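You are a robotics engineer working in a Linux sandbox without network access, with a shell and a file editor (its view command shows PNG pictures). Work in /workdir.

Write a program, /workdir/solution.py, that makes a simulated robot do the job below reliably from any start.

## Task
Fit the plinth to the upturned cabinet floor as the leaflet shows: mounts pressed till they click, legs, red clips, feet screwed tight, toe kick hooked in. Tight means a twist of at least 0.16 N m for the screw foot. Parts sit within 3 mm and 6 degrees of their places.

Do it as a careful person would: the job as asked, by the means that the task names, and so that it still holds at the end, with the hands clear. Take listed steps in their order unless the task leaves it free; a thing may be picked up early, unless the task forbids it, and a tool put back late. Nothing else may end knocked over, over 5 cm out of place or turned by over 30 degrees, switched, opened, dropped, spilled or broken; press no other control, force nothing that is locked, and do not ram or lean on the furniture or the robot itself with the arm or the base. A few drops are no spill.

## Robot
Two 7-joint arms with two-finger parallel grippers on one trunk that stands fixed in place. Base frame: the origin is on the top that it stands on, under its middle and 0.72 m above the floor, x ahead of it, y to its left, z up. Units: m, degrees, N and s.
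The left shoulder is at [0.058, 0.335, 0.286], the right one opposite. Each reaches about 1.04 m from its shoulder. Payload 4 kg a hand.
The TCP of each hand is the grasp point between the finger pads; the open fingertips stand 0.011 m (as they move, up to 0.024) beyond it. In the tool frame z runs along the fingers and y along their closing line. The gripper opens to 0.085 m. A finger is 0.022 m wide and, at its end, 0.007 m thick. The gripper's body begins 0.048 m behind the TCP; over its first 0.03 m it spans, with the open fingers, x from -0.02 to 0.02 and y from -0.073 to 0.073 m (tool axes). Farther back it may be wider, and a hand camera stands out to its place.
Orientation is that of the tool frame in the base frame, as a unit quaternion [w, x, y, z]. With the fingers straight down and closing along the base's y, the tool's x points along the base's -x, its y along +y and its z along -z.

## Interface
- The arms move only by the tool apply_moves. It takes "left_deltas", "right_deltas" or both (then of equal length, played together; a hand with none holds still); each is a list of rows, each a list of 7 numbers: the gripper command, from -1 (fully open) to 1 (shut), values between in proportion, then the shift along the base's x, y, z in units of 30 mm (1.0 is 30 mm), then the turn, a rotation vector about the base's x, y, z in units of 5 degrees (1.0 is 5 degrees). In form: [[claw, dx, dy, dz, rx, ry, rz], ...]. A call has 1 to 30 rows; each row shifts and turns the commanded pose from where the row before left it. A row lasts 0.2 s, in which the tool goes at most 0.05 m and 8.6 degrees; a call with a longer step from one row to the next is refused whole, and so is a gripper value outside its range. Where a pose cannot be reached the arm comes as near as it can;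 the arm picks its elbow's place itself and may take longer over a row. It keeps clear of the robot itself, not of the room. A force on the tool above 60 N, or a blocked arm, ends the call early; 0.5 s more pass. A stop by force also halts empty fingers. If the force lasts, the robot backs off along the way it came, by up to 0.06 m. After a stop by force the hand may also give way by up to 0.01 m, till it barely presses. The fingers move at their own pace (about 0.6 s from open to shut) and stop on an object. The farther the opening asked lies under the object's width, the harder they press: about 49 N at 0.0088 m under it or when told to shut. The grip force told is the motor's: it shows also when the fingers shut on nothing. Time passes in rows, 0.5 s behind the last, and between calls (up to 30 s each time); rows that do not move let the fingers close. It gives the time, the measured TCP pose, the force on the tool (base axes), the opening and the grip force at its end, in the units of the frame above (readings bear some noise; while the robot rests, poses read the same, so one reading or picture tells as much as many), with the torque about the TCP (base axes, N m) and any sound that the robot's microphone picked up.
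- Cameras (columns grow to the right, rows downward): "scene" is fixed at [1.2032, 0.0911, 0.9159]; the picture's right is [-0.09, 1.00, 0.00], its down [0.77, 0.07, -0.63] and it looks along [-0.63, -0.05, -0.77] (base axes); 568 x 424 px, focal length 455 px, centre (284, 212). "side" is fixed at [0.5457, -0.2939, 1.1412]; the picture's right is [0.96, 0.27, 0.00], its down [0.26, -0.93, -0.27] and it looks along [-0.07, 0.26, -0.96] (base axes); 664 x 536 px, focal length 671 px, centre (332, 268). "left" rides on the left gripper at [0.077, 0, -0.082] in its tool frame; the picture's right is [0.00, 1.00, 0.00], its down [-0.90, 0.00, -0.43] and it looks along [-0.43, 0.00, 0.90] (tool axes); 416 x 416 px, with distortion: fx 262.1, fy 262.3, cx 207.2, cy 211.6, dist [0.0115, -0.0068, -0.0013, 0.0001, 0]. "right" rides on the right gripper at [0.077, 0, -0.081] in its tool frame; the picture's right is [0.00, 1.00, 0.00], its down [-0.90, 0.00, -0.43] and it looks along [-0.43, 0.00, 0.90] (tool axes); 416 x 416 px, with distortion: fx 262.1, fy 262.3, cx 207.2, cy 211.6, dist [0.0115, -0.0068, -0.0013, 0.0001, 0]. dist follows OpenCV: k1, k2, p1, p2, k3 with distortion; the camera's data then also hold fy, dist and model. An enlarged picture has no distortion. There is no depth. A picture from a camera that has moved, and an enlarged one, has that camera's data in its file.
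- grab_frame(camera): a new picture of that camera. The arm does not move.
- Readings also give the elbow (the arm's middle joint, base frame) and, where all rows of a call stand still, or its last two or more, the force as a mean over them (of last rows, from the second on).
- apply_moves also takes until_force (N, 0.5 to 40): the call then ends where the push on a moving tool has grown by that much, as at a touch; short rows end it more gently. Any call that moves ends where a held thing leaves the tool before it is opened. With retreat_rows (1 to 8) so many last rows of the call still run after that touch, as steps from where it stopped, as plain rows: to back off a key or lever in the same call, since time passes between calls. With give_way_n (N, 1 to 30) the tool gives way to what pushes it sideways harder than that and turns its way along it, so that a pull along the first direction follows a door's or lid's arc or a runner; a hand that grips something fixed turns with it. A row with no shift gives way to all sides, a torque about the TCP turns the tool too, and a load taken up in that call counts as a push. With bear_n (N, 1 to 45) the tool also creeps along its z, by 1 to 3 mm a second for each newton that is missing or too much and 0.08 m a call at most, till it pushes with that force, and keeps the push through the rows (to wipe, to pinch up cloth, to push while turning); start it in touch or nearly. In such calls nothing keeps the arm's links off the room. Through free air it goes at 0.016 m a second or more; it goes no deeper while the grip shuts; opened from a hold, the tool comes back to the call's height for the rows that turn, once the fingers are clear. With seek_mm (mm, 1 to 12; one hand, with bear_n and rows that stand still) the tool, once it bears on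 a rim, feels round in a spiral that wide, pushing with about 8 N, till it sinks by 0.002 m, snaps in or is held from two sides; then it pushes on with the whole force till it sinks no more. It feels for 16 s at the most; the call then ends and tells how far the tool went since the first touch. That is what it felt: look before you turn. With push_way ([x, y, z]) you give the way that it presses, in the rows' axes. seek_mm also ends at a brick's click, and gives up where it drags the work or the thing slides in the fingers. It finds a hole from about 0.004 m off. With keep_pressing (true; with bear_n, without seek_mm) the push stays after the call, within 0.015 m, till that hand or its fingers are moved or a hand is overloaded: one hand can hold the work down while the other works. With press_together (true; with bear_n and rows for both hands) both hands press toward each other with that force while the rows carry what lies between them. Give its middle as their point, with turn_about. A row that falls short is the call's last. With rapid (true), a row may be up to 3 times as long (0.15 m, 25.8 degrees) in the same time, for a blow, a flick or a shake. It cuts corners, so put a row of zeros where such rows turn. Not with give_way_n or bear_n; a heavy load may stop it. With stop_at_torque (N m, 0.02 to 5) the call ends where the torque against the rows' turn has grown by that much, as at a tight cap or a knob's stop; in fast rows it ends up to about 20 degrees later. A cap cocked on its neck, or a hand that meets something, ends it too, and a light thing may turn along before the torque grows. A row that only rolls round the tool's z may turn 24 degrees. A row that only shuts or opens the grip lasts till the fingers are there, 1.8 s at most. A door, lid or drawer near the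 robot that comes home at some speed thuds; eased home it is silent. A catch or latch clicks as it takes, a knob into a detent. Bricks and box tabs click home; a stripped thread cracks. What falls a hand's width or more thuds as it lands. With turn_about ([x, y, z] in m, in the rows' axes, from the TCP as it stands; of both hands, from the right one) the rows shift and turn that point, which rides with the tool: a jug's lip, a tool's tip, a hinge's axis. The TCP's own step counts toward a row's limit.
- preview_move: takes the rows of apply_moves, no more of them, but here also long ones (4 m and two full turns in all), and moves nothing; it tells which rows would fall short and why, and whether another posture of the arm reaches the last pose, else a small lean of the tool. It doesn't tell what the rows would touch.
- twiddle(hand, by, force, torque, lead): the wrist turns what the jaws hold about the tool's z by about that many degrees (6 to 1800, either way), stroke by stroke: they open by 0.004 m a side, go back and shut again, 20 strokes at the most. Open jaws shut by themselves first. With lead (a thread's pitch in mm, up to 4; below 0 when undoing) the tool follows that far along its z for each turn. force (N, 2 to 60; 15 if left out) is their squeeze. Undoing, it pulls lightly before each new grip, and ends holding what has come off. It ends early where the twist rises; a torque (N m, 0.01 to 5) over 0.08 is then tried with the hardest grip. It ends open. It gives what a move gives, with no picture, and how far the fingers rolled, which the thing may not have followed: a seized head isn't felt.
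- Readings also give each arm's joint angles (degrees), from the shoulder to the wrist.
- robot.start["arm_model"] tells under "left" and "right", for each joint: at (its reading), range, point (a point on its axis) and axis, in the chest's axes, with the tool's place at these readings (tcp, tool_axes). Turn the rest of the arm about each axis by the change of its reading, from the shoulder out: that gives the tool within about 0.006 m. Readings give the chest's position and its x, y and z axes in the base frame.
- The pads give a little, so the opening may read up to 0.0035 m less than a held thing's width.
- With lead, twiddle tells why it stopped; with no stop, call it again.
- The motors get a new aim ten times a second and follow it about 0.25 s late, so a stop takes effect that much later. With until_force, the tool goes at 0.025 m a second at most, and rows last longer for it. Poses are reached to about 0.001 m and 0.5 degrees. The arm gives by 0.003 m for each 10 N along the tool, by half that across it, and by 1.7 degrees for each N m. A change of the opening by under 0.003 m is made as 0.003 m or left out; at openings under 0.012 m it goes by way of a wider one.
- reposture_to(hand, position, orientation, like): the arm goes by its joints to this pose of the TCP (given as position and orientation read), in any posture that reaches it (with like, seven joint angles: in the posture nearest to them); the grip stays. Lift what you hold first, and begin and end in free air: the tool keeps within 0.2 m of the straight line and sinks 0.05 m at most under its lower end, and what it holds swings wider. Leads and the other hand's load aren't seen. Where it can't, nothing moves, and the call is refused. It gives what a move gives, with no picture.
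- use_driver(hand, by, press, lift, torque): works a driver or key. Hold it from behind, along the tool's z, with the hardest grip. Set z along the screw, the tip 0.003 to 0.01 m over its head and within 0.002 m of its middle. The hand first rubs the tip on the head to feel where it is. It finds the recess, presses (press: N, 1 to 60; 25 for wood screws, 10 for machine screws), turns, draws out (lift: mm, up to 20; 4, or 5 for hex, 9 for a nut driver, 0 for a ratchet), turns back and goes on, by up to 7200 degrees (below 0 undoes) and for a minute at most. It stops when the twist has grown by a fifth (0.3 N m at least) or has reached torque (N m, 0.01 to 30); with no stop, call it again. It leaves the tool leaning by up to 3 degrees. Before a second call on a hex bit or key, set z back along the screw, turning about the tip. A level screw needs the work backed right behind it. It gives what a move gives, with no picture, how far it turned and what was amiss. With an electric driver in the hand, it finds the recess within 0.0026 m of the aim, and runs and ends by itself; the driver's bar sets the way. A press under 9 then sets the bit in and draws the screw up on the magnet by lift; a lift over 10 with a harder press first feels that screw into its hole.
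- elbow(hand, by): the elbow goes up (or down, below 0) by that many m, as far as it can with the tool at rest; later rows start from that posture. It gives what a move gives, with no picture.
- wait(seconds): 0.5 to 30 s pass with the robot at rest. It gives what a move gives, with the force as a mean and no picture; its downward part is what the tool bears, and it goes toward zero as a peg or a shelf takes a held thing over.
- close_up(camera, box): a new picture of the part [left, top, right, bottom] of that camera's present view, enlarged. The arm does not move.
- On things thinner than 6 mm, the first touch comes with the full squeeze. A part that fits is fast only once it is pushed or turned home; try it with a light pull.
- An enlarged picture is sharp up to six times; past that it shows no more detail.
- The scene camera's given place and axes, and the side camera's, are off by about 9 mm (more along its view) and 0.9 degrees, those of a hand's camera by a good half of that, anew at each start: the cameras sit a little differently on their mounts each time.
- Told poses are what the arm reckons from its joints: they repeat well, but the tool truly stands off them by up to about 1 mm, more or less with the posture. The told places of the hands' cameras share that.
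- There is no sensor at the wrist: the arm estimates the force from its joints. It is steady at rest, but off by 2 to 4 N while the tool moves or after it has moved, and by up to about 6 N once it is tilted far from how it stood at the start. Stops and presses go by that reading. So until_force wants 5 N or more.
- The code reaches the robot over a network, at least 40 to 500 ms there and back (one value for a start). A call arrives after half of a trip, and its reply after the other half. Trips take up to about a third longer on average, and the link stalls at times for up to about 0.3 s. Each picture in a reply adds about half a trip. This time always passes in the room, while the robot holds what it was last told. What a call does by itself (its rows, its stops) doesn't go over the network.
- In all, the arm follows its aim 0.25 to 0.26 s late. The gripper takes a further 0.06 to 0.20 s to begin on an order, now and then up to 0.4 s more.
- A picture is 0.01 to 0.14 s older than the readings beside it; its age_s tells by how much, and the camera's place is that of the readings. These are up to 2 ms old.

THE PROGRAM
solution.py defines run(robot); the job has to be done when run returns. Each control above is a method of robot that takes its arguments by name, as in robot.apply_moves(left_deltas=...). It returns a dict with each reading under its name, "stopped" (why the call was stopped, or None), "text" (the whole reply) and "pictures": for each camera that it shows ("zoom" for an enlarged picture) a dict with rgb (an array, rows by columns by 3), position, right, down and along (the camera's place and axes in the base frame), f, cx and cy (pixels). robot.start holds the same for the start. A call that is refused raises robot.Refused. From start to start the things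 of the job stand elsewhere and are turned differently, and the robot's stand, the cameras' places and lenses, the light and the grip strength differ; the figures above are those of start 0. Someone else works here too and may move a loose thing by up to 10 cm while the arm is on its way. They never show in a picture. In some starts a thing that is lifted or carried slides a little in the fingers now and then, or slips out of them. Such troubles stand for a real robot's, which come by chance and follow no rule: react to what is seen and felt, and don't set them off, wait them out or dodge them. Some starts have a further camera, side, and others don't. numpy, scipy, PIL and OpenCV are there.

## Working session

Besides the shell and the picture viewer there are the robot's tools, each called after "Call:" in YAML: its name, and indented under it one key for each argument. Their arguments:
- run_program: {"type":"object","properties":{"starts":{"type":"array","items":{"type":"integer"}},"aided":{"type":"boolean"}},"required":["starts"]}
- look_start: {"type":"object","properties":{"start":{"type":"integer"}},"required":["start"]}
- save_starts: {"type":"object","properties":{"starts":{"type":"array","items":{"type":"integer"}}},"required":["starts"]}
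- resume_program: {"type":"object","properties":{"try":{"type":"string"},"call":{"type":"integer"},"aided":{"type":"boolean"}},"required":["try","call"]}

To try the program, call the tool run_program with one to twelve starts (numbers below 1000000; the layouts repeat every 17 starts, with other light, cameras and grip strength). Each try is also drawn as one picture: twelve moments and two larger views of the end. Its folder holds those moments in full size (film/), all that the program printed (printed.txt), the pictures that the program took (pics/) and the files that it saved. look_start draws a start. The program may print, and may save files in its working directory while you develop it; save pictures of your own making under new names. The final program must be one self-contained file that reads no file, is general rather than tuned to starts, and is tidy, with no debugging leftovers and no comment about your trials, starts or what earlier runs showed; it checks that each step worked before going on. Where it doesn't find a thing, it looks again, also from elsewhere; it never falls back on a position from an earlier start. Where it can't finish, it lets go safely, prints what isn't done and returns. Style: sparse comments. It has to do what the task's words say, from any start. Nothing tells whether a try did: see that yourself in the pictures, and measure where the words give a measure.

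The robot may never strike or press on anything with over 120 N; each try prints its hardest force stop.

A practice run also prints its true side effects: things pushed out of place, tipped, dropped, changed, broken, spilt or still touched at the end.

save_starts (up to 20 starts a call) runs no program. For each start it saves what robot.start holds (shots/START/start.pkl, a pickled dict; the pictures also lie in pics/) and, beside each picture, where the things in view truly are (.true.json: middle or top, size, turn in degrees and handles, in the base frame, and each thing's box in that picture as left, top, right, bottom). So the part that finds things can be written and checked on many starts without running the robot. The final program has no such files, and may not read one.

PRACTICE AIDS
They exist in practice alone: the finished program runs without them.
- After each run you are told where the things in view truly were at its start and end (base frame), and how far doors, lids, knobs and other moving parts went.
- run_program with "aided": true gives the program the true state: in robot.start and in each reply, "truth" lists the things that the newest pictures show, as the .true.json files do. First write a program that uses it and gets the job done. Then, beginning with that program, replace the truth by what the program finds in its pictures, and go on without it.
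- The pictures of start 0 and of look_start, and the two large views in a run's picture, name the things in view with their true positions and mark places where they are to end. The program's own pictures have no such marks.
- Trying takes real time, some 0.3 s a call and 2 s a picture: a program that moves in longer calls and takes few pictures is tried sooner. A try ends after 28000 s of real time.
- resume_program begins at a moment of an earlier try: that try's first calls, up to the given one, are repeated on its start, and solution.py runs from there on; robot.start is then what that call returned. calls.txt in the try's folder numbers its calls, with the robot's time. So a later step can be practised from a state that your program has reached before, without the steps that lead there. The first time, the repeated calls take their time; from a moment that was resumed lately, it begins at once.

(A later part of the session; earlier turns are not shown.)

Call:
run_program:
  starts: [89,93,94,95,96,97,98,99]

```text
start 89: the program ran to its end; ended at 1991 s after 670 calls; force stops 0; side effects: none; picture: runs/028_start89/film.png
truly, at the start (base frame, m): square plinth leg middle [0.569, 0.216, 0.056], turned 45.0 degrees; square plinth leg middle [0.612, 0.194, 0.056], turned 43.0 degrees; square plinth leg middle [0.57, 0.422, 0.013], turned -31.0 degrees; square plinth leg middle [0.535, 0.324, 0.042], turned 46.0 degrees; toe kick clip middle [0.754, 0.167, 0.022], turned -2.0 degrees; toe kick clip middle [0.844, 0.326, 0.008], turned 147.0 degrees; toe kick middle [0.383, 0.105, 0.063], turned 45.0 degrees; leg mount middle [0.232, -0.35, 0.03], turned 66.0 degrees; leg mount middle [0.284, -0.113, 0.03], turned -176.0 degrees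; leg mount middle [0.247, -0.255, 0.034], turned 45.0 degrees; leg mount middle [0.145, -0.125, 0.032], turned -11.0 degrees; screw foot middle [0.115, -0.226, 0.028], turned -24.0 degrees; screw foot middle [0.228, -0.06, 0.028], turned 54.0 degrees; screw foot middle [0.716, 0.233, 0.028], turned -58.0 degrees; screw foot middle [0.825, 0.206, 0.028], turned 165.0 degrees; upturned cabinet floor middle [0.499, -0.011, 0.023], turned 45.0 degrees
truly, at the end (base frame, m): square plinth leg middle [0.534, 0.116, 0.079], turned 46.0 degrees; square plinth leg middle [0.612, 0.038, 0.079], turned 44.0 degrees; square plinth leg middle [0.448, -0.124, 0.079], turned -135.0 degrees; square plinth leg middle [0.371, -0.046, 0.079], turned -44.0 degrees; toe kick clip middle [0.62, 0.031, 0.064], turned 46.0 degrees; toe kick clip middle [0.456, -0.131, 0.064], turned 46.0 degrees; toe kick middle [0.56, -0.07, 0.081], turned 45.0 degrees; leg mount middle [0.612, 0.038, 0.038], turned -135.0 degrees; leg mount middle [0.535, 0.116, 0.038], turned -135.0 degrees; leg mount middle [0.448, -0.124, 0.038], turned 45.0 degrees; leg mount middle [0.371, -0.046, 0.038], turned 45.0 degrees; screw foot middle [0.371, -0.046, 0.121], turned 11.0 degrees; screw foot middle [0.448, -0.124, 0.121], turned 150.0 degrees; screw foot middle [0.612, 0.038, 0.121], turned -91.0 degrees; screw foot middle [0.534, 0.116, 0.121], turned 120.0 degrees
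Trying again: the left hand missed the foot.

start 93: the program ran to its end; ended at 1741 s after 583 calls; force stops 0; side effects: none; picture: runs/028_start93/film.png
truly, at the start (base frame, m): square plinth leg middle [0.45, 0.255, 0.056], turned 90.0 degrees; square plinth leg middle [0.333, 0.344, 0.042], turned -165.0 degrees; square plinth leg middle [0.395, 0.341, 0.056], turned -137.0 degrees; square plinth leg middle [0.494, 0.275, 0.056], turned -147.0 degrees; toe kick clip middle [0.689, 0.269, 0.022], turned -89.0 degrees; toe kick clip middle [0.649, 0.436, 0.022], turned 6.0 degrees; toe kick middle [0.396, 0.045, 0.063], turned 90.0 degrees; leg mount middle [0.351, -0.248, 0.023], turned -157.0 degrees; leg mount middle [0.64, -0.205, 0.034], turned 90.0 degrees; leg mount middle [0.495, -0.381, 0.032], turned -167.0 degrees; leg mount middle [0.634, -0.405, 0.024], turned -123.0 degrees; screw foot middle [0.395, -0.365, 0.028], turned -111.0 degrees; screw foot middle [0.464, -0.183, 0.028], turned 110.0 degrees; screw foot middle [0.576, 0.328, 0.028], turned -164.0 degrees; screw foot middle [0.654, 0.354, 0.028], turned 32.0 degrees; upturned cabinet floor middle [0.56, 0.045, 0.023], turned 90.0 degrees
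truly, at the end (base frame, m): square plinth leg middle [0.606, 0.16, 0.079], turned 89.0 degrees; square plinth leg middle [0.495, -0.07, 0.079], turned -179.0 degrees; square plinth leg middle [0.605, -0.07, 0.079], turned -180.0 degrees; square plinth leg middle [0.496, 0.161, 0.079], turned -180.0 degrees; toe kick clip middle [0.615, -0.07, 0.064], turned 90.0 degrees; toe kick clip middle [0.617, 0.16, 0.064], turned 89.0 degrees; toe kick middle [0.646, 0.045, 0.081], turned 89.0 degrees; leg mount middle [0.606, 0.16, 0.038], turned -90.0 degrees; leg mount middle [0.605, -0.07, 0.038], turned 90.0 degrees; leg mount middle [0.495, -0.07, 0.038], turned -90.0 degrees; leg mount middle [0.496, 0.16, 0.038], turned -90.0 degrees; screw foot middle [0.605, -0.07, 0.121], turned -45.0 degrees; screw foot middle [0.495, -0.07, 0.121], turned -164.0 degrees; screw foot middle [0.606, 0.16, 0.121], turned -42.0 degrees; screw foot middle [0.496, 0.161, 0.121], turned 151.0 degrees; orange t-shirt middle [0.233, -0.478, 0.044], its own corners (two of the hem, then the upper outer ends) [[0.327, -0.47, 0.003], [0.223, -0.496, 0.002], [0.314, -0.349, 0.012], [0.302, -0.537, 0.001]], the middle of its top edge [0.123, -0.446, 0.005], 12% lying open

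start 94: the program ran to its end; ended at 1836 s after 657 calls; force stops 0; side effects: none; picture: runs/028_start94/film.png
truly, at the start (base frame, m): square plinth leg middle [0.569, 0.216, 0.056], turned 45.0 degrees; square plinth leg middle [0.825, 0.26, 0.056], turned 31.0 degrees; square plinth leg middle [0.527, 0.392, 0.013], turned -115.0 degrees; square plinth leg middle [0.445, 0.285, 0.013], turned 78.0 degrees; toe kick clip middle [0.652, 0.167, 0.022], turned 60.0 degrees; toe kick clip middle [0.741, 0.408, 0.015], turned -61.0 degrees; toe kick middle [0.383, 0.105, 0.063], turned 45.0 degrees; leg mount middle [0.281, -0.14, 0.03], turned 44.0 degrees; leg mount middle [0.169, -0.118, 0.032], turned 117.0 degrees; leg mount middle [0.253, -0.398, 0.023], turned 71.0 degrees; leg mount middle [0.13, -0.223, 0.032], turned -12.0 degrees; screw foot middle [0.09, -0.13, 0.021], turned -135.0 degrees; screw foot middle [0.154, 0.001, 0.014], turned 177.0 degrees; screw foot middle [0.722, 0.213, 0.028], turned -100.0 degrees; screw foot middle [0.708, 0.086, 0.028], turned 138.0 degrees; plinth leaflet middle [0.22, 0.239, 0.133], turned 47.0 degrees
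truly, at the end (base frame, m): square plinth leg middle [0.535, 0.117, 0.079], turned 46.0 degrees; square plinth leg middle [0.612, 0.038, 0.079], turned 44.0 degrees; square plinth leg middle [0.371, -0.045, 0.079], turned 136.0 degrees; square plinth leg middle [0.449, -0.123, 0.079], turned -135.0 degrees; toe kick clip middle [0.619, 0.031, 0.064], turned 44.0 degrees; toe kick clip middle [0.456, -0.131, 0.064], turned 44.0 degrees; toe kick middle [0.559, -0.071, 0.081], turned 45.0 degrees; leg mount middle [0.612, 0.038, 0.038], turned -135.0 degrees; leg mount middle [0.535, 0.117, 0.038], turned -135.0 degrees; leg mount middle [0.449, -0.123, 0.038], turned 45.0 degrees; leg mount middle [0.371, -0.045, 0.038], turned 45.0 degrees; screw foot middle [0.371, -0.045, 0.121], turned 109.0 degrees; screw foot middle [0.535, 0.117, 0.121], turned -73.0 degrees; screw foot middle [0.612, 0.038, 0.121], turned -59.0 degrees; screw foot middle [0.449, -0.123, 0.121], turned -161.0 degrees

start 95: the program ran to its end; ended at 1796 s after 710 calls; force stops 0; side effects: none; picture: runs/028_start95/film.png
truly, at the start (base frame, m): square plinth leg middle [0.569, 0.216, 0.056], turned 45.0 degrees; square plinth leg middle [0.543, 0.25, 0.056], turned -49.0 degrees; square plinth leg middle [0.839, 0.314, 0.042], turned 63.0 degrees; square plinth leg middle [0.652, 0.181, 0.056], turned 53.0 degrees; toe kick clip middle [0.827, 0.228, 0.022], turned 67.0 degrees; toe kick clip middle [0.643, 0.396, 0.022], turned -120.0 degrees; toe kick middle [0.383, 0.105, 0.063], turned 45.0 degrees; leg mount middle [0.112, -0.133, 0.032], turned 31.0 degrees; leg mount middle [0.378, -0.244, 0.034], turned 45.0 degrees; leg mount middle [0.15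, -0.061, 0.019], turned -41.0 degrees; leg mount middle [0.198, -0.151, 0.032], turned 133.0 degrees; screw foot middle [0.138, -0.393, 0.014], turned -21.0 degrees; screw foot middle [0.26, -0.366, 0.028], turned 46.0 degrees; screw foot middle [0.723, 0.29, 0.028], turned -120.0 degrees; screw foot middle [0.733, 0.428, 0.014], turned 112.0 degrees; plinth leaflet middle [0.263, 0.239, 0.133], turned 44.0 degrees
truly, at the end (base frame, m): square plinth leg middle [0.535, 0.116, 0.079], turned 46.0 degrees; square plinth leg middle [0.449, -0.124, 0.079], turned -45.0 degrees; square plinth leg middle [0.371, -0.046, 0.079], turned -44.0 degrees; square plinth leg middle [0.612, 0.038, 0.079], turned 44.0 degrees; toe kick clip middle [0.62, 0.03, 0.064], turned 44.0 degrees; toe kick clip middle [0.456, -0.131, 0.064], turned 44.0 degrees; toe kick middle [0.56, -0.072, 0.081], turned 45.0 degrees; leg mount middle [0.371, -0.046, 0.038], turned 45.0 degrees; leg mount middle [0.449, -0.124, 0.038], turned 45.0 degrees; leg mount middle [0.535, 0.116, 0.038], turned 45.0 degrees; leg mount middle [0.612, 0.038, 0.038], turned -135.0 degrees; screw foot middle [0.535, 0.116, 0.121], turned 59.0 degrees; screw foot middle [0.371, -0.046, 0.121], turned 170.0 degrees; screw foot middle [0.612, 0.038, 0.121], turned -89.0 degrees; screw foot middle [0.449, -0.124, 0.121], turned -166.0 degrees
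Trying again: the left hand missed the foot.
Trying again: the left hand missed the foot.

start 96: the program ran to its end; ended at 1680 s after 570 calls; force stops 0; side effects: none; picture: runs/028_start96/film.png
truly, at the start (base frame, m): square plinth leg middle [0.45, 0.255, 0.056], turned 90.0 degrees; square plinth leg middle [0.507, 0.294, 0.056], turned -37.0 degrees; square plinth leg middle [0.573, 0.257, 0.056], turned -33.0 degrees; square plinth leg middle [0.729, 0.326, 0.042], turned 105.0 degrees; toe kick clip middle [0.654, 0.347, 0.022], turned 131.0 degrees; toe kick clip middle [0.624, 0.489, 0.021], turned -3.0 degrees; toe kick middle [0.396, 0.045, 0.063], turned 90.0 degrees; leg mount middle [0.401, -0.343, 0.032], turned 123.0 degrees; leg mount middle [0.573, -0.148, 0.03], turned 2.0 degrees; leg mount middle [0.555, -0.305, 0.034], turned 90.0 degrees; leg mount middle [0.387, -0.226, 0.032], turned 87.0 degrees; screw foot middle [0.452, -0.198, 0.028], turned -158.0 degrees; screw foot middle [0.532, -0.386, 0.028], turned 118.0 degrees; screw foot middle [0.54, 0.35, 0.028], turned 90.0 degrees; screw foot middle [0.473, 0.515, 0.014], turned -28.0 degrees; plinth leaflet middle [0.202, 0.054, 0.133], turned 92.0 degrees
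truly, at the end (base frame, m): square plinth leg middle [0.606, 0.16, 0.079], turned 91.0 degrees; square plinth leg middle [0.495, -0.069, 0.079], turned -89.0 degrees; square plinth leg middle [0.496, 0.161, 0.079], turned 1.0 degrees; square plinth leg middle [0.605, -0.07, 0.079], turned 90.0 degrees; toe kick clip middle [0.617, 0.16, 0.064], turned 92.0 degrees; toe kick clip middle [0.615, -0.07, 0.064], turned 92.0 degrees; toe kick middle [0.646, 0.047, 0.081], turned 90.0 degrees; leg mount middle [0.496, 0.161, 0.038], turned 90.0 degrees; leg mount middle [0.606, 0.16, 0.038], turned -90.0 degrees; leg mount middle [0.605, -0.07, 0.038], turned 90.0 degrees; leg mount middle [0.495, -0.069, 0.038], turned 90.0 degrees; screw foot middle [0.496, 0.161, 0.121], turned 0.0 degrees; screw foot middle [0.605, -0.07, 0.121], turned 137.0 degrees; screw foot middle [0.495, -0.069, 0.121], turned 120.0 degrees; screw foot middle [0.606, 0.16, 0.121], turned 76.0 degrees; orange t-shirt middle [0.233, -0.478, 0.044], its own corners (two of the hem, then the upper outer ends) [[0.327, -0.47, 0.003], [0.223, -0.496, 0.002], [0.314, -0.349, 0.012], [0.302, -0.537, 0.001]], the middle of its top edge [0.123, -0.446, 0.005], 12% lying open

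start 97: the program ran to its end; ended at 1789 s after 673 calls; force stops 0; side effects: none; picture: runs/028_start97/film.png
truly, at the start (base frame, m): square plinth leg middle [0.45, 0.255, 0.056], turned 90.0 degrees; square plinth leg middle [0.729, 0.256, 0.042], turned -1.0 degrees; square plinth leg middle [0.65, 0.442, 0.056], turned -164.0 degrees; square plinth leg middle [0.352, 0.293, 0.042], turned -64.0 degrees; toe kick clip middle [0.531, 0.435, 0.022], turned -114.0 degrees; toe kick clip middle [0.605, 0.504, 0.008], turned -76.0 degrees; toe kick middle [0.396, 0.045, 0.063], turned 90.0 degrees; leg mount middle [0.64, -0.305, 0.034], turned 90.0 degrees; leg mount middle [0.356, -0.24, 0.023], turned -38.0 degrees; leg mount middle [0.418, -0.348, 0.032], turned -39.0 degrees; leg mount middle [0.621, -0.427, 0.016], turned 20.0 degrees; screw foot middle [0.449, -0.248, 0.028], turned -15.0 degrees; screw foot middle [0.506, -0.371, 0.028], turned 93.0 degrees; screw foot middle [0.556, 0.359, 0.028], turned -149.0 degrees; screw foot middle [0.356, 0.378, 0.021], turned 89.0 degrees; upturned cabinet floor middle [0.56, 0.045, 0.023], turned 90.0 degrees
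truly, at the end (base frame, m): square plinth leg middle [0.496, 0.16, 0.079], turned 91.0 degrees; square plinth leg middle [0.495, -0.07, 0.079], turned 0.0 degrees; square plinth leg middle [0.606, 0.16, 0.079], turned 179.0 degrees; square plinth leg middle [0.605, -0.07, 0.079], turned -1.0 degrees; toe kick clip middle [0.617, 0.16, 0.064], turned 89.0 degrees; toe kick clip middle [0.615, -0.07, 0.064], turned 89.0 degrees; toe kick middle [0.646, 0.045, 0.081], turned 90.0 degrees; leg mount middle [0.605, -0.07, 0.038], turned 90.0 degrees; leg mount middle [0.496, 0.161, 0.038], turned 90.0 degrees; leg mount middle [0.495, -0.069, 0.038], turned -91.0 degrees; leg mount middle [0.606, 0.16, 0.038], turned 90.0 degrees; screw foot middle [0.496, 0.16, 0.121], turned 91.0 degrees; screw foot middle [0.495, -0.07, 0.121], turned -6.0 degrees; screw foot middle [0.606, 0.16, 0.121], turned -46.0 degrees; screw foot middle [0.605, -0.07, 0.121], turned -45.0 degrees; orange t-shirt middle [0.233, -0.478, 0.044], its own corners (two of the hem, then the upper outer ends) [[0.327, -0.47, 0.003], [0.223, -0.496, 0.002], [0.314, -0.349, 0.012], [0.302, -0.537, 0.001]], the middle of its top edge [0.123, -0.446, 0.005], 12% lying open
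Trying again: the left hand missed the clip.

start 98: the program ran to its end; ended at 1790 s after 609 calls; force stops 0; side effects: none; picture: runs/028_start98/film.png
truly, at the start (base frame, m): square plinth leg middle [0.605, 0.18, 0.056], turned 45.0 degrees; square plinth leg middle [0.578, 0.295, 0.042], turned -169.0 degrees; square plinth leg middle [0.93, 0.273, 0.013], turned -100.0 degrees; square plinth leg middle [0.661, 0.128, 0.056], turned -7.0 degrees; toe kick clip middle [0.727, -0.072, 0.017], turned 80.0 degrees; toe kick clip middle [0.643, 0.346, 0.017], turned -58.0 degrees; toe kick middle [0.418, 0.07, 0.063], turned 45.0 degrees; leg mount middle [0.343, -0.35, 0.034], turned 45.0 degrees; leg mount middle [0.414, -0.279, 0.034], turned 45.0 degrees; leg mount middle [0.241, -0.364, 0.032], turned 145.0 degrees; leg mount middle [0.237, -0.071, 0.024], turned 141.0 degrees; screw foot middle [0.22, -0.175, 0.028], turned -26.0 degrees; screw foot middle [0.317, -0.177, 0.028], turned -155.0 degrees; screw foot middle [0.715, 0.182, 0.028], turned 129.0 degrees; screw foot middle [0.712, 0.077, 0.028], turned 79.0 degrees; plinth leaflet middle [0.259, 0.198, 0.133], turned 48.0 degrees
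truly, at the end (base frame, m): square plinth leg middle [0.484, -0.159, 0.079], turned 45.0 degrees; square plinth leg middle [0.57, 0.081, 0.079], turned 135.0 degrees; square plinth leg middle [0.407, -0.081, 0.079], turned -135.0 degrees; square plinth leg middle [0.648, 0.003, 0.079], turned -45.0 degrees; toe kick clip middle [0.492, -0.166, 0.064], turned 45.0 degrees; toe kick clip middle [0.656, -0.005, 0.064], turned 45.0 degrees; toe kick middle [0.595, -0.106, 0.081], turned 45.0 degrees; leg mount middle [0.407, -0.081, 0.038], turned 45.0 degrees; leg mount middle [0.484, -0.159, 0.038], turned 45.0 degrees; leg mount middle [0.647, 0.003, 0.038], turned -135.0 degrees; leg mount middle [0.57, 0.081, 0.038], turned 45.0 degrees; screw foot middle [0.407, -0.081, 0.121], turned 121.0 degrees; screw foot middle [0.484, -0.159, 0.121], turned -119.0 degrees; screw foot middle [0.57, 0.081, 0.121], turned 135.0 degrees; screw foot middle [0.648, 0.003, 0.121], turned -165.0 degrees

start 99: the program ran to its end; ended at 1810 s after 663 calls; force stops 0; side effects: none; picture: runs/028_start99/film.png
truly, at the start (base frame, m): square plinth leg middle [0.605, 0.18, 0.056], turned 45.0 degrees; square plinth leg middle [0.792, 0.422, 0.013], turned 117.0 degrees; square plinth leg middle [0.837, 0.154, 0.056], turned -103.0 degrees; square plinth leg middle [0.623, 0.35, 0.042], turned -24.0 degrees; toe kick clip middle [0.581, 0.236, 0.022], turned -18.0 degrees; toe kick clip middle [0.817, 0.353, 0.008], turned 4.0 degrees; toe kick middle [0.418, 0.07, 0.063], turned 45.0 degrees; leg mount middle [0.193, -0.35, 0.023], turned 44.0 degrees; leg mount middle [0.414, -0.279, 0.034], turned 45.0 degrees; leg mount middle [0.182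, -0.144, 0.032], turned 4.0 degrees; leg mount middle [0.288, -0.396, 0.03], turned 163.0 degrees; screw foot middle [0.155, -0.216, 0.028], turned 133.0 degrees; screw foot middle [0.259, -0.218, 0.028], turned 73.0 degrees; screw foot middle [0.709, 0.186, 0.028], turned -150.0 degrees; screw foot middle [0.669, 0.132, 0.028], turned -39.0 degrees; plinth leaflet middle [0.302, 0.238, 0.133], turned 58.0 degrees
truly, at the end (base frame, m): square plinth leg middle [0.647, 0.003, 0.079], turned 43.0 degrees; square plinth leg middle [0.406, -0.081, 0.079], turned 45.0 degrees; square plinth leg middle [0.484, -0.159, 0.079], turned -136.0 degrees; square plinth leg middle [0.57, 0.081, 0.079], turned -45.0 degrees; toe kick clip middle [0.491, -0.167, 0.064], turned 42.0 degrees; toe kick clip middle [0.654, -0.005, 0.064], turned 42.0 degrees; toe kick middle [0.593, -0.108, 0.081], turned 45.0 degrees; leg mount middle [0.647, 0.003, 0.038], turned 45.0 degrees; leg mount middle [0.484, -0.159, 0.038], turned 45.0 degrees; leg mount middle [0.407, -0.081, 0.038], turned 45.0 degrees; leg mount middle [0.57, 0.081, 0.038], turned 45.0 degrees; screw foot middle [0.406, -0.081, 0.121], turned -29.0 degrees; screw foot middle [0.484, -0.159, 0.121], turned -90.0 degrees; screw foot middle [0.57, 0.081, 0.121], turned -150.0 degrees; screw foot middle [0.647, 0.003, 0.121], turned 77.0 degrees
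Trying again: the left hand missed the foot.
```

```bash
cd /workdir; ls runs/028_start99 runs/028_start99/film | head -40; cat runs/028_start99/printed.txt; tail -5 runs/028_start99/calls.txt
```

```text
runs/028_start99:
calls.txt
film
film.png
pics
printed.txt
solution.py

runs/028_start99/film:
00_0s.png
01_44s.png
02_90s.png
03_189s.png
04_264s.png
05_365s.png
06_503s.png
07_699s.png
08_992s.png
09_1252s.png
10_1607s.png
11_1810s.png
Trying again: the left hand missed the foot.
659 1801.6 s close_up
660 1801.9 s close_up
661 1802.2 s close_up
662 1809.0 s reposture_to
663 1810.2 s wait
```

View /workdir/runs/028_start99/film.png

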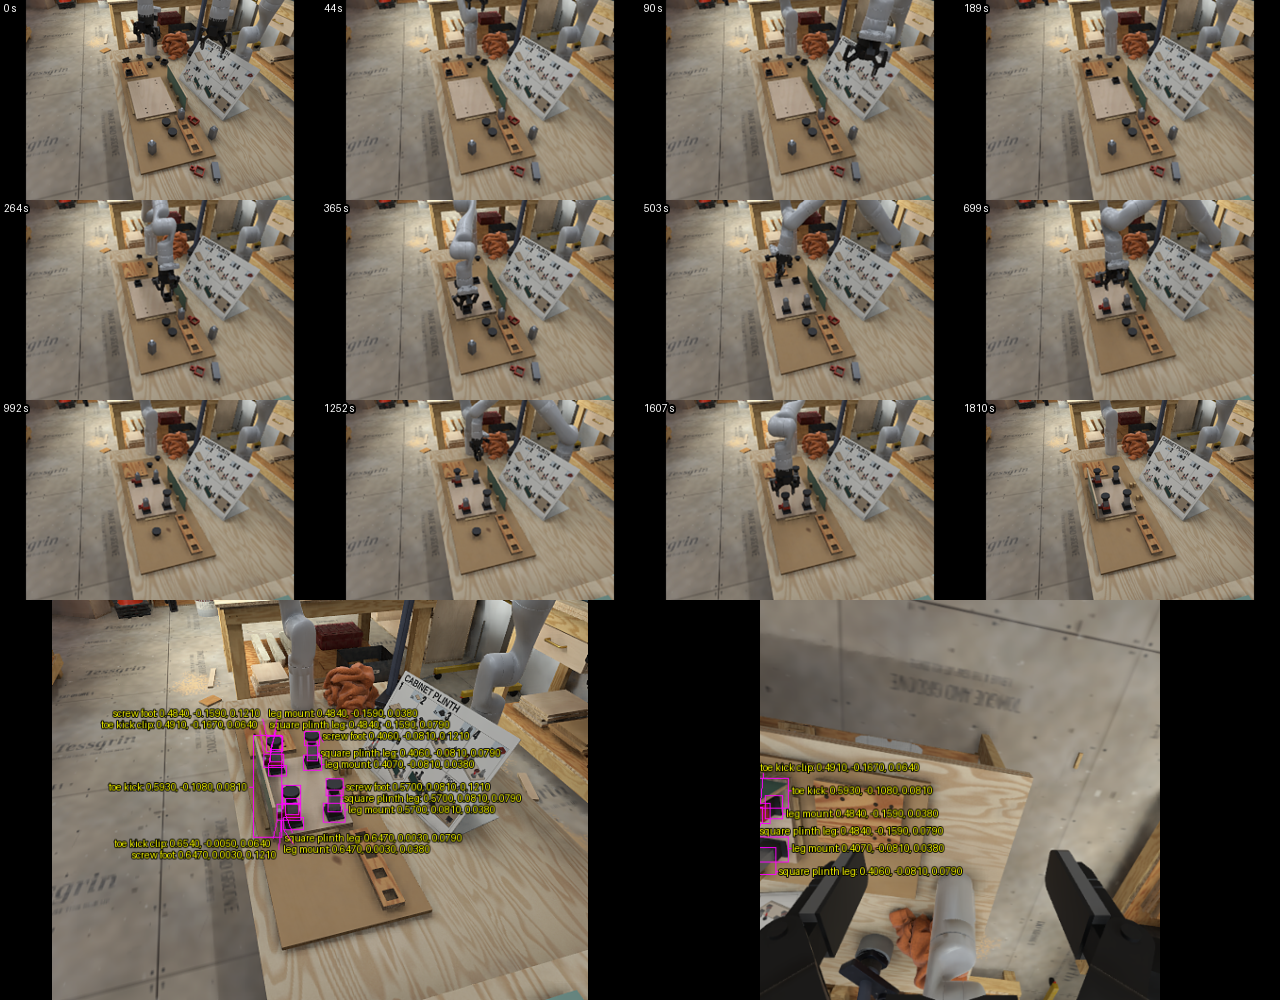

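```bash
cd /workdir && for d in runs/019* runs/021* runs/022* runs/024* runs/025* runs/026* runs/027*; do [ -f $d/log.txt ] && { echo "== $d"; grep -n "insert .* toe kick" -A14 $d/log.txt | grep "toe kick\|aim\|contact" | tail -8 | cut -c1-200; }; done 2>/dev/null | head -190
```

```text
== runs/019_start52
211:[1773s #719] insert right toe kick at [  0.  -94.2  81. ] tilt 0
212-[1787s #726]   inspect toe kick ok col 0.28 out 0.96 w 1.1 moved [-0.5 -0.1 -3.7] [-0.2 -0.2  0.2] cpu 5 err [-0.1  0.6  0.9] tilt 0.3/0 yaw 0.2
215-[1787s #726]   aim [-1.7 -1.1  0. ] [ 0.   0.  -0.3]
216-[1802s #730]   contact 0.8  [ 0.  -0.1]
217-[1805s #734]   confirm toe kick ok col 1.00 out 0.86 w 0.7 moved [-1.4 -0.9 -0. ] [-0.  -0.1 -0.4] err [-0.5  0.1 -0. ] tilt 0.1/0 yaw -0.4
== runs/019_start53
186:[1545s #575] insert left toe kick at [  0.  -94.2  81. ] tilt 0
187-[1561s #584]   inspect toe kick ok col 0.27 out 0.96 w 1.2 moved [1.4 0.9 0.8] [-1.   0.8 -0.2] cpu 0 err [ 0.1  0.7 -0.2] tilt 1.2/1 yaw -0.2
190-[1561s #584]   aim [-0.3 -0.4  0. ] [ 0.   0.  -0.3]
191-[1571s #588]   contact -0.0  [ 0.  -0.3]
192-[1575s #592]   confirm toe kick ok col 1.00 out 0.86 w 0.7 moved [-0.2 -0.9 -0. ] [-0.3 -0.6 -0.1] err [-0.6  0.  -0.1] tilt 0.6/0 yaw -0.1
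== runs/019_start56
183:[1569s #585] insert left toe kick at [  0.  -94.3  81. ] tilt 1
184-[1585s #594]   inspect toe kick ok col 0.28 out 0.94 w 1.3 moved [ 0.3  0.1 -6.5] [-1.   0.5 -0.1] cpu 5 err [-0.1 -0.2 -0.4] tilt 1.1/1 yaw -0.2
187-[1585s #594]   aim [-1.  -0.5  0. ] [ 0.   0.  -0.5]
188-[1600s #598]   contact 0.4  [ 0.  -0.2]
189-[1603s #602]   confirm toe kick ok col 1.00 out 0.83 w 0.7 moved [-1.  -0.2  0. ] [-0.3 -0.5 -0.8] err [ 0.1 -0.2 -0.1] tilt 0.6/0 yaw 0.3
== runs/019_start58
189:[1592s #592] insert left toe kick at [  0.  -94.2  81. ] tilt 0
190-[1604s #599]   inspect toe kick ok col 0.29 out 0.86 w 1.2 moved [-0.   0.5 -0.5] [-0.3  0.1  0.1] cpu 0 err [ 0.3  0.6 -0.5] tilt 0.2/0 yaw -0.0
193-[1604s #599]   aim [0.1 0.4 0. ] [ 0.   0.  -0.2]
194-[1615s #603]   contact -0.1  [-0.   0.5]
195-[1618s #607]   confirm toe kick ok col 1.00 out 0.84 w 0.7 moved [ 0.3 -0.   0. ] [ 0.2  0.2 -0.4] err [-0.3 -0.3  0.1] tilt 0.3/0 yaw -0.4
== runs/019_start63
192:[1867s #597] insert left toe kick at [  0.  -94.2  81. ] tilt 1
193-[1885s #604]   inspect toe kick ok col 0.27 out 0.94 w 1.3 moved [0.4 1.9 1.3] [-0.9 -0.4 -0. ] cpu 5 err [-0.1 -0.   1. ] tilt 0.9/1 yaw 0.1
196-[1885s #604]   aim [ 0.4 -0.6  0. ] [ 0.   0.  -0.3]
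197-[1902s #608]   contact 0.8  [-0.2 -0.6]
198-[1907s #612]   confirm toe kick ok col 1.00 out 0.82 w 0.7 moved [ 0.1 -1.6 -0. ] [-0.   0.2 -0.5] err [-0.3  0.4 -0. ] tilt 0.2/0 yaw -0.5
== runs/019_start64
184:[1637s #590] insert right toe kick at [ -0.  -94.2  81. ] tilt 3
185-[1651s #597]   inspect toe kick ok col 0.28 out 0.96 w 1.2 moved [-0.3 -1.2 -6. ] [ 2.3 -2.9  0.3] cpu 5 err [ 0.2 -0.2  0.9] tilt 3.5/4 yaw -0.4
188-[1651s #597]   aim [-0.2 -0.8  0. ] [ 0.   0.  -0.4]
189-[1667s #601]   contact 0.4  [ 0.1 -0.2]
190-[1670s #605]   confirm toe kick ok col 1.00 out 0.87 w 0.8 moved [-0.1 -0.5 -0. ] [-0.6 -0.3 -0.2] err [ 0.1 -0.6 -0.1] tilt 0.6/0 yaw -0.2
== runs/019_start66
202:[1726s #664] insert left toe kick at [  0.  -94.3  81. ] tilt 1
203-[1743s #673]   inspect toe kick ok col 0.27 out 0.94 w 1.2 moved [0.9 0.4 0.9] [-1.3  1.   0.1] cpu 0 err [ 0.1 -0.1  1.1] tilt 1.8/2 yaw 0.3
206-[1743s #673]   aim [-0.4 -0.3  0. ] [ 0.   0.  -0.2]
207-[1754s #677]   contact 0.7  [0.5 0.1]
208-[1758s #681]   confirm toe kick ok col 0.97 out 0.91 w 0.7 moved [-0.5  0.3 -0. ] [ 0.1 -0.1 -0.1] err [-0.5  0.2 -0. ] tilt 0.1/0 yaw -0.1
== runs/019_start67
190:[1604s #628] insert right toe kick at [  0.  -94.2  81. ] tilt 3
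191-[1616s #635]   inspect toe kick ok col 0.26 out 0.99 w 1.0 moved [-0.5 -0.   2.6] [-0.7  1.1  0. ] cpu 5 err [-0.1  0.1  0.7] tilt 1.2/1 yaw 0.2
194-[1616s #635]   aim [-0.3 -0.2  0. ] [ 0.   0.  -0.3]
195-[1631s #639]   contact 0.6  [0.2 0.2]
196-[1634s #643]   confirm toe kick ok col 0.99 out 0.77 w 0.7 moved [ 0.3 -0.1 -0. ] [ 0.1  0.3 -0.3] err [0.3 0.7 0. ] tilt 0.3/0 yaw -0.2
== runs/022_start68
297:[2432s #1085] insert right toe kick at [  0.  -94.3  81. ] tilt 1
298-[2447s #1093]   inspect toe kick ok col 0.28 out 0.96 w 1.1 moved [-1.3 -1.5  0.9] [ 0.5 -1.  -0.1] cpu 5 err [-0.1  0.   0.2] tilt 1.1/1 yaw -0.1
301-[2447s #1093]   aim [-0.7 -0.9  0. ] [ 0.   0.  -0.3]
302-[2459s #1097]   inspect toe kick ok col 0.92 out 0.84 w 0.3 moved [ 1.   0.9 -0.5] [-0.2  0.5  0.1] cpu 0 err [0.3 0.3 0.3] tilt 0.3/0 yaw 0.0
303-[2463s #1101]   inspect toe kick ok col 0.94 out 0.84 w 0.3 moved [ 0.2  0.2 -0.4] [-0.2  0.2 -0. ] cpu 0 err [ 1.2  0.6 -0.5] tilt 0.6/0 yaw 0.5
304-[2468s #1102]   contact 0.4  [ 0.2 -0.1]
305-[2469s #1103]   contact -8.2 NO STOP [-0.2 -0.1]
306-[2473s #1107]   confirm toe kick ok col 0.93 out 0.81 w 0.8 moved [-0.8 -0.9 -0.1] [-0.1  0.1 -0.4] err [-0.7 -0.  -0.1] tilt 0.1/0 yaw 0.6
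== runs/022_start69
== runs/022_start71
265:[1980s #859] insert left toe kick at [ -0.  -94.2  81. ] tilt 0
266-[1996s #868]   inspect toe kick ok col 0.27 out 0.94 w 1.2 moved [1.1 0.3 1.4] [-1.2  0.7  0.1] cpu 0 err [-0.  -0.3  0.7] tilt 1.4/1 yaw 0.2
269-[1996s #868]   aim [-0.5 -0.5  0. ] [ 0.   0.  -0.4]
270-[2003s #872]   inspect toe kick ok col 0.96 out 0.90 w 0.3 moved [-0.6 -0.4 -0. ] [ 1.  -0.9  0. ] cpu 0 err [-0.8 -1.3  0.2] tilt 1.4/1 yaw -0.3
271-[2007s #873]   contact 0.5  [ 0.5 -0.1]
272-[2008s #874]   contact -8.0 NO STOP [-0.3  0.1]
273-[2012s #878]   confirm toe kick ok col 0.95 out 0.83 w 0.7 moved [-0.5  1.2 -0. ] [ 0.4  0.1 -0.3] err [0.6 0.  0. ] tilt 0.4/0 yaw -0.3
== runs/022_start76
248:[1883s #822] insert right toe kick at [  0.  -94.2  81. ] tilt 15
249-[1895s #828]   inspect toe kick ok col 0.28 out 0.97 w 1.2 moved [-0.1  0.1 -0. ] [ 0.1 -0.1 -0.1] cpu 0 err [-0.5  0.4 -0.1] tilt 0.2/0 yaw -0.1
252-[1895s #828]   aim [ 0.3 -0.2  0. ] [ 0.   0.  -0.2]
253-[1902s #832]   inspect toe kick ok col 0.87 out 0.94 w 0.4 moved [ 0.   0.5 -0.1] [-0.5  0.3  0. ] cpu 0 err [0.4 1.1 0.6] tilt 0.4/0 yaw -0.1
254-[1905s #833]   contact 0.5  [-0.4 -0.1]
255-[1906s #834]   contact -7.8 NO STOP [ 0.2 -0.3]
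256-[1910s #838]   confirm toe kick ok col 0.93 out 0.88 w 0.7 moved [ 0.1 -0.5 -0. ] [-0.3  0.3 -0.3] err [-0.4  0.6  0. ] tilt 0.4/0 yaw -0.3
== runs/022_start77
260:[1938s #853] insert left toe kick at [ -0.  -94.2  81. ] tilt 1
261-[1957s #863]   inspect toe kick ok col 0.27 out 0.94 w 1.2 moved [1.  0.4 1.2] [-1.3  0.9 -0. ] cpu 0 err [-0.7  0.3  0.1] tilt 1.4/1 yaw 0.2
264-[1957s #863]   aim [-0.9 -0.7  0. ] [ 0.   0.  -0.2]
265-[1964s #867]   inspect toe kick ok col 0.98 out 0.91 w 0.3 moved [-0.5 -0.2 -0.4] [ 0.7 -0.7  0.1] cpu 0 err [-0.9  0.1 -0.2] tilt 0.7/0 yaw -0.3
266-[1968s #868]   contact 0.6  [ 0.4 -0.4]
267-[1969s #869]   contact -8.1 NO STOP [-0.5 -0.2]
268-[1972s #873]   confirm toe kick ok col 0.90 out 0.83 w 0.7 moved [-1.3  1.2 -0. ] [ 0.  -0.  -0.3] err [-0.3  1.2 -0. ] tilt 0.0/0 yaw -0.3
== runs/022_start80
266:[2186s #937] insert left toe kick at [  0.  -94.2  81. ] tilt 1
267-[2205s #945]   inspect toe kick ok col 0.27 out 0.95 w 1.2 moved [0.  5.7 5.5] [ 0.8 -0.4 -0.1] cpu 4 err [ 0.3 -0.2  0.2] tilt 0.7/1 yaw 0.0
270-[2205s #945]   aim [ 0.5 -0.5  0. ] [ 0.   0.  -0.2]
271-[2216s #949]   inspect toe kick ok col 0.96 out 0.93 w 0.3 moved [-0.  -0.7 -0.2] [ 0.3 -0.1  0.2] cpu 0 err [-0.2 -1.1  0.4] tilt 0.5/0 yaw -0.3
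272-[2221s #950]   contact 0.8  [-0.1 -0. ]
273-[2222s #951]   contact -8.3 NO STOP [-0.7 -0.9]
274-[2226s #955]   confirm toe kick ok col 0.97 out 0.81 w 0.7 moved [-0.8 -0.6 -0.1] [-0.1 -0.  -0.2] err [-0.3  0.  -0.1] tilt 0.1/0 yaw -0.3
== runs/022_start82
258:[1926s #827] insert right toe kick at [ -0.  -94.3  81. ] tilt 0
259-[1937s #834]   inspect toe kick ok col 0.57 out 0.93 w 0.8 moved [-1.3 -1.3  2. ] [ 0.9 -0.8 -0.1] cpu 4 err [-0.4 -0.   0.9] tilt 1.2/1 yaw -0.3
262-[1937s #834]   aim [-0.3 -0.4  0. ] [ 0.   0.  -0.2]
263-[1948s #838]   inspect toe kick ok col 0.97 out 0.93 w 0.3 moved [ 0.8  0.8 -0.7] [-0.3  0.3  0.3] cpu 0 err [0.9 0.7 0.3] tilt 0.6/0 yaw -0.2
264-[1951s #842]   inspect toe kick ok col 0.98 out 0.95 w 0.3 moved [ 0.2  0.2 -0.5] [-0.1  0.2  0.1] cpu 0 err [ 0.6  1.6 -0.6] tilt 0.3/1 yaw -0.1
265-[1955s #843]   contact -0.0  [-0.2  0.9]
266-[1956s #844]   contact -8.0 NO STOP [-0.1 -0.6]
267-[1959s #848]   confirm toe kick ok col 1.00 out 0.89 w 0.7 moved [-0.4 -1.5 -0.1] [-0.5 -0.1 -0.3] err [-0.   0.2 -0.2] tilt 0.5/0 yaw -0.3
== runs/022_start83
283-[2079s #947]   inspect toe kick ok col 0.98 out 0.91 w 0.3 moved [-0.  -0.2  0.7] [ 0.1 -0.  -0.1] cpu 0 err [-0.1  1.2  0.3] tilt 0.5/0 yaw -0.3
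285:[2087s #951] insert left toe kick at [  0.  -94.3  81. ] tilt 0
286-[2102s #959]   inspect toe kick ok col 0.27 out 0.92 w 1.2 moved [-0.1 -0.2 -1.5] [ 0.1 -0.5 -0. ] cpu 0 err [0.4 1.2 1.5] tilt 0.6/0 yaw 0.1
289-[2102s #959]   aim [ 0.6 -0.2  0. ] [ 0.   0.  -0.3]
290-[2109s #963]   inspect toe kick ok col 0.97 out 0.92 w 0.3 moved [-0.4 -0.6 -0.3] [0.2 0.1 0.1] cpu 0 err [0.  0.7 2. ] tilt 0.2/0 yaw -0.4
291-[2113s #964]   contact 2.0  [0.3 0.5]
292-[2115s #965]   contact -7.8 NO STOP [-0.2 -0.1]
293-[2118s #969]   confirm toe kick ok col 0.97 out 0.83 w 0.7 moved [-0.8 -0.5 -0. ] [-0.4  0.4  0.2] err [ 0.1  0.2 -0. ] tilt 0.6/0 yaw 0.3
== runs/027_start2008
== runs/027_start2009
== runs/027_start2011
204-[1670s #660]   inspect toe kick ok col 0.27 out 0.96 w 1.2 moved [-0.2 -0.2 -0.7] [-0.4  0.4 -0.1] cpu 0 err [-0.5 -0.6 -0.4] tilt 0.4/0 yaw -0.1
207-[1670s #660]   aim [-1.3 -1.   0. ] [ 0.   0.  -0.4]
208-[1677s #664]   inspect toe kick NONE col 0.99 out 0.88 w 0.3 moved [0. 0. 0.] [0. 0. 0.] cpu 0 err [-1.3 -0.6 -1.2] tilt 0.2/0 yaw 0.5
209-[1680s #665]   contact -0.8  [ 0.5 -0.2]
210-[1680s #666]   inspect toe kick NONE col 0.99 out 0.91 w 0.3 moved [0. 0. 0.] [0. 0. 0.] cpu 0 err [-1.2 -1.2 -0.7] tilt 0.3/0 yaw -0.4
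211-[1695s #673]   inspect toe kick ok col 0.69 out 0.76 w 1.0 moved [-0.2 -0.1 -0.1] [-0.1  0.1  0.1] cpu 6 err [-1.3 -1.3 -0.8] tilt 0.4/0 yaw -0.3
212-[1702s #674]   contact -7.8 NO STOP [-0.5  0.1]
213-[1706s #678]   confirm toe kick ok col 1.00 out 0.86 w 0.7 moved [ 0.5  1.2 -0.1] [ 0.2 -0.1 -0.3] err [ 0.3  0.1 -0. ] tilt 0.2/0 yaw -0.3
== runs/027_start2013
== runs/027_start2016
215-[1767s #681]   inspect toe kick ok col 0.27 out 0.96 w 1.2 moved [-0.1 -0.5  2.6] [-1.1  0.6  0.1] cpu 5 err [-0.4 -0.3  1.3] tilt 1.2/1 yaw 0.0
218-[1767s #681]   aim [-1.1 -1.1  0. ] [ 0.   0.  -0.4]
219-[1779s #685]   inspect toe kick NONE col 1.00 out 0.86 w 0.3 moved [0. 0. 0.] [0. 0. 0.] cpu 0 err [ 0.3 -0.   1. ] tilt 0.3/0 yaw 0.5
220-[1784s #686]   contact 1.0  [ 0.1 -0.1]
221-[1784s #687]   inspect toe kick NONE col 0.99 out 0.89 w 0.3 moved [0. 0. 0.] [0. 0. 0.] cpu 0 err [-0.5 -0.1  1. ] tilt 0.2/0 yaw 0.5
222-[1802s #694]   inspect toe kick ok col 0.69 out 0.72 w 1.0 moved [ 0.   0.2 -0.8] [-0.2  0.3 -0.2] cpu 6 err [-0.3  0.1  0.1] tilt 0.2/0 yaw 0.4
223-[1809s #695]   contact -7.8 NO STOP [-0.   0.2]
224-[1813s #699]   confirm toe kick ok col 1.00 out 0.85 w 0.7 moved [ 0.1  0.8 -0. ] [ 0.4  0.1 -0.7] err [ 0.5 -0.   0. ] tilt 0.4/0 yaw 0.4
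== runs/027_start2021
620-[4007s #1900]   inspect toe kick NONE col 0.99 out 0.82 w 0.3 moved [0. 0. 0.] [0. 0. 0.] cpu 0 err [ 0.3  1.2 -0.3] tilt 0.1/1 yaw -0.1
621-[4024s #1906]   inspect toe kick ok col 0.04 out 0.94 w 1.1 moved [-0.6 -1.   1.2] [ 0.  -0.9  0.1] cpu 0 err [-0.2  0.3  0.9] tilt 0.8/1 yaw -0.0
624-[4024s #1906]   aim [0.7 0.5 0. ] [ 0.   0.  -0.3]
625-[4032s #1910]   inspect toe kick NONE col 0.98 out 0.85 w 0.3 moved [0. 0. 0.] [0. 0. 0.] cpu 0 err [-0.4 -0.7  0.2] tilt 0.1/0 yaw -0.0
626-[4036s #1911]   contact 0.8  [ 0.3 -0.1]
627-[4036s #1912]   inspect toe kick NONE col 0.98 out 0.86 w 0.3 moved [0. 0. 0.] [0. 0. 0.] cpu 0 err [ 0.2 -0.7  0.8] tilt 0.0/1 yaw -0.0
628-[4048s #1917]   inspect toe kick ok col 0.05 out 0.94 w 1.0 moved [ 0.6  0.1 -7. ] [-0.  -0.1 -0.2] cpu 4 err [ 0.8 -0.5 -6.4] tilt 0.1/1 yaw -0.2
629-[4072s #1925]   inspect toe kick ok col 0.04 out 0.93 w 1.1 moved [-0.2  0.1  6.9] [0.1 0.  0.2] cpu 4 err [ 0.4 -0.2  0.7] tilt 0.1/1 yaw 0.5
== runs/027_start87
== runs/027_start89
247-[2150s #775]   aim [-1.5 -1.4  0. ] [ 0.   0.  -0.5]
248-[2158s #779]   inspect toe kick NONE col 0.93 out 0.85 w 0.3 moved [0. 0. 0.] [0. 0. 0.] cpu 0 err [-1.2 -1.2  0.2] tilt 0.3/0 yaw -0.3
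249-[2163s #780]   contact 0.5  [ 0.1 -0.1]
250-[2163s #781]   inspect toe kick NONE col 0.93 out 0.87 w 0.3 moved [0. 0. 0.] [0. 0. 0.] cpu 0 err [-1.6 -1.7  0.6] tilt 0.2/0 yaw -0.1
251-[2182s #788]   inspect toe kick ok col 0.05 out 0.93 w 1.0 moved [ 0.4  0.4 -7.7] [0.7 0.5 0.1] cpu 6 err [-1.2 -1.4 -7. ] tilt 1.0/0 yaw -0.1
252-[2212s #798]   inspect toe kick ok col 0.03 out 0.94 w 1.3 moved [ 0.1 -0.2  7.4] [-0.4 -0.4 -0.1] cpu 5 err [-0.5 -0.5  0.3] tilt 0.5/0 yaw 0.4
255-[2212s #798]   aim [-1.3 -0.6  0. ] [ 0.   0.  -0.4]
256-[2224s #802]   inspect toe kick NONE col 0.92 out 0.85 w 0.3 moved [0. 0. 0.] [0. 0. 0.] cpu 0 err [-1.1 -1.5 -0.4] tilt 0.4/0 yaw 0.3
```

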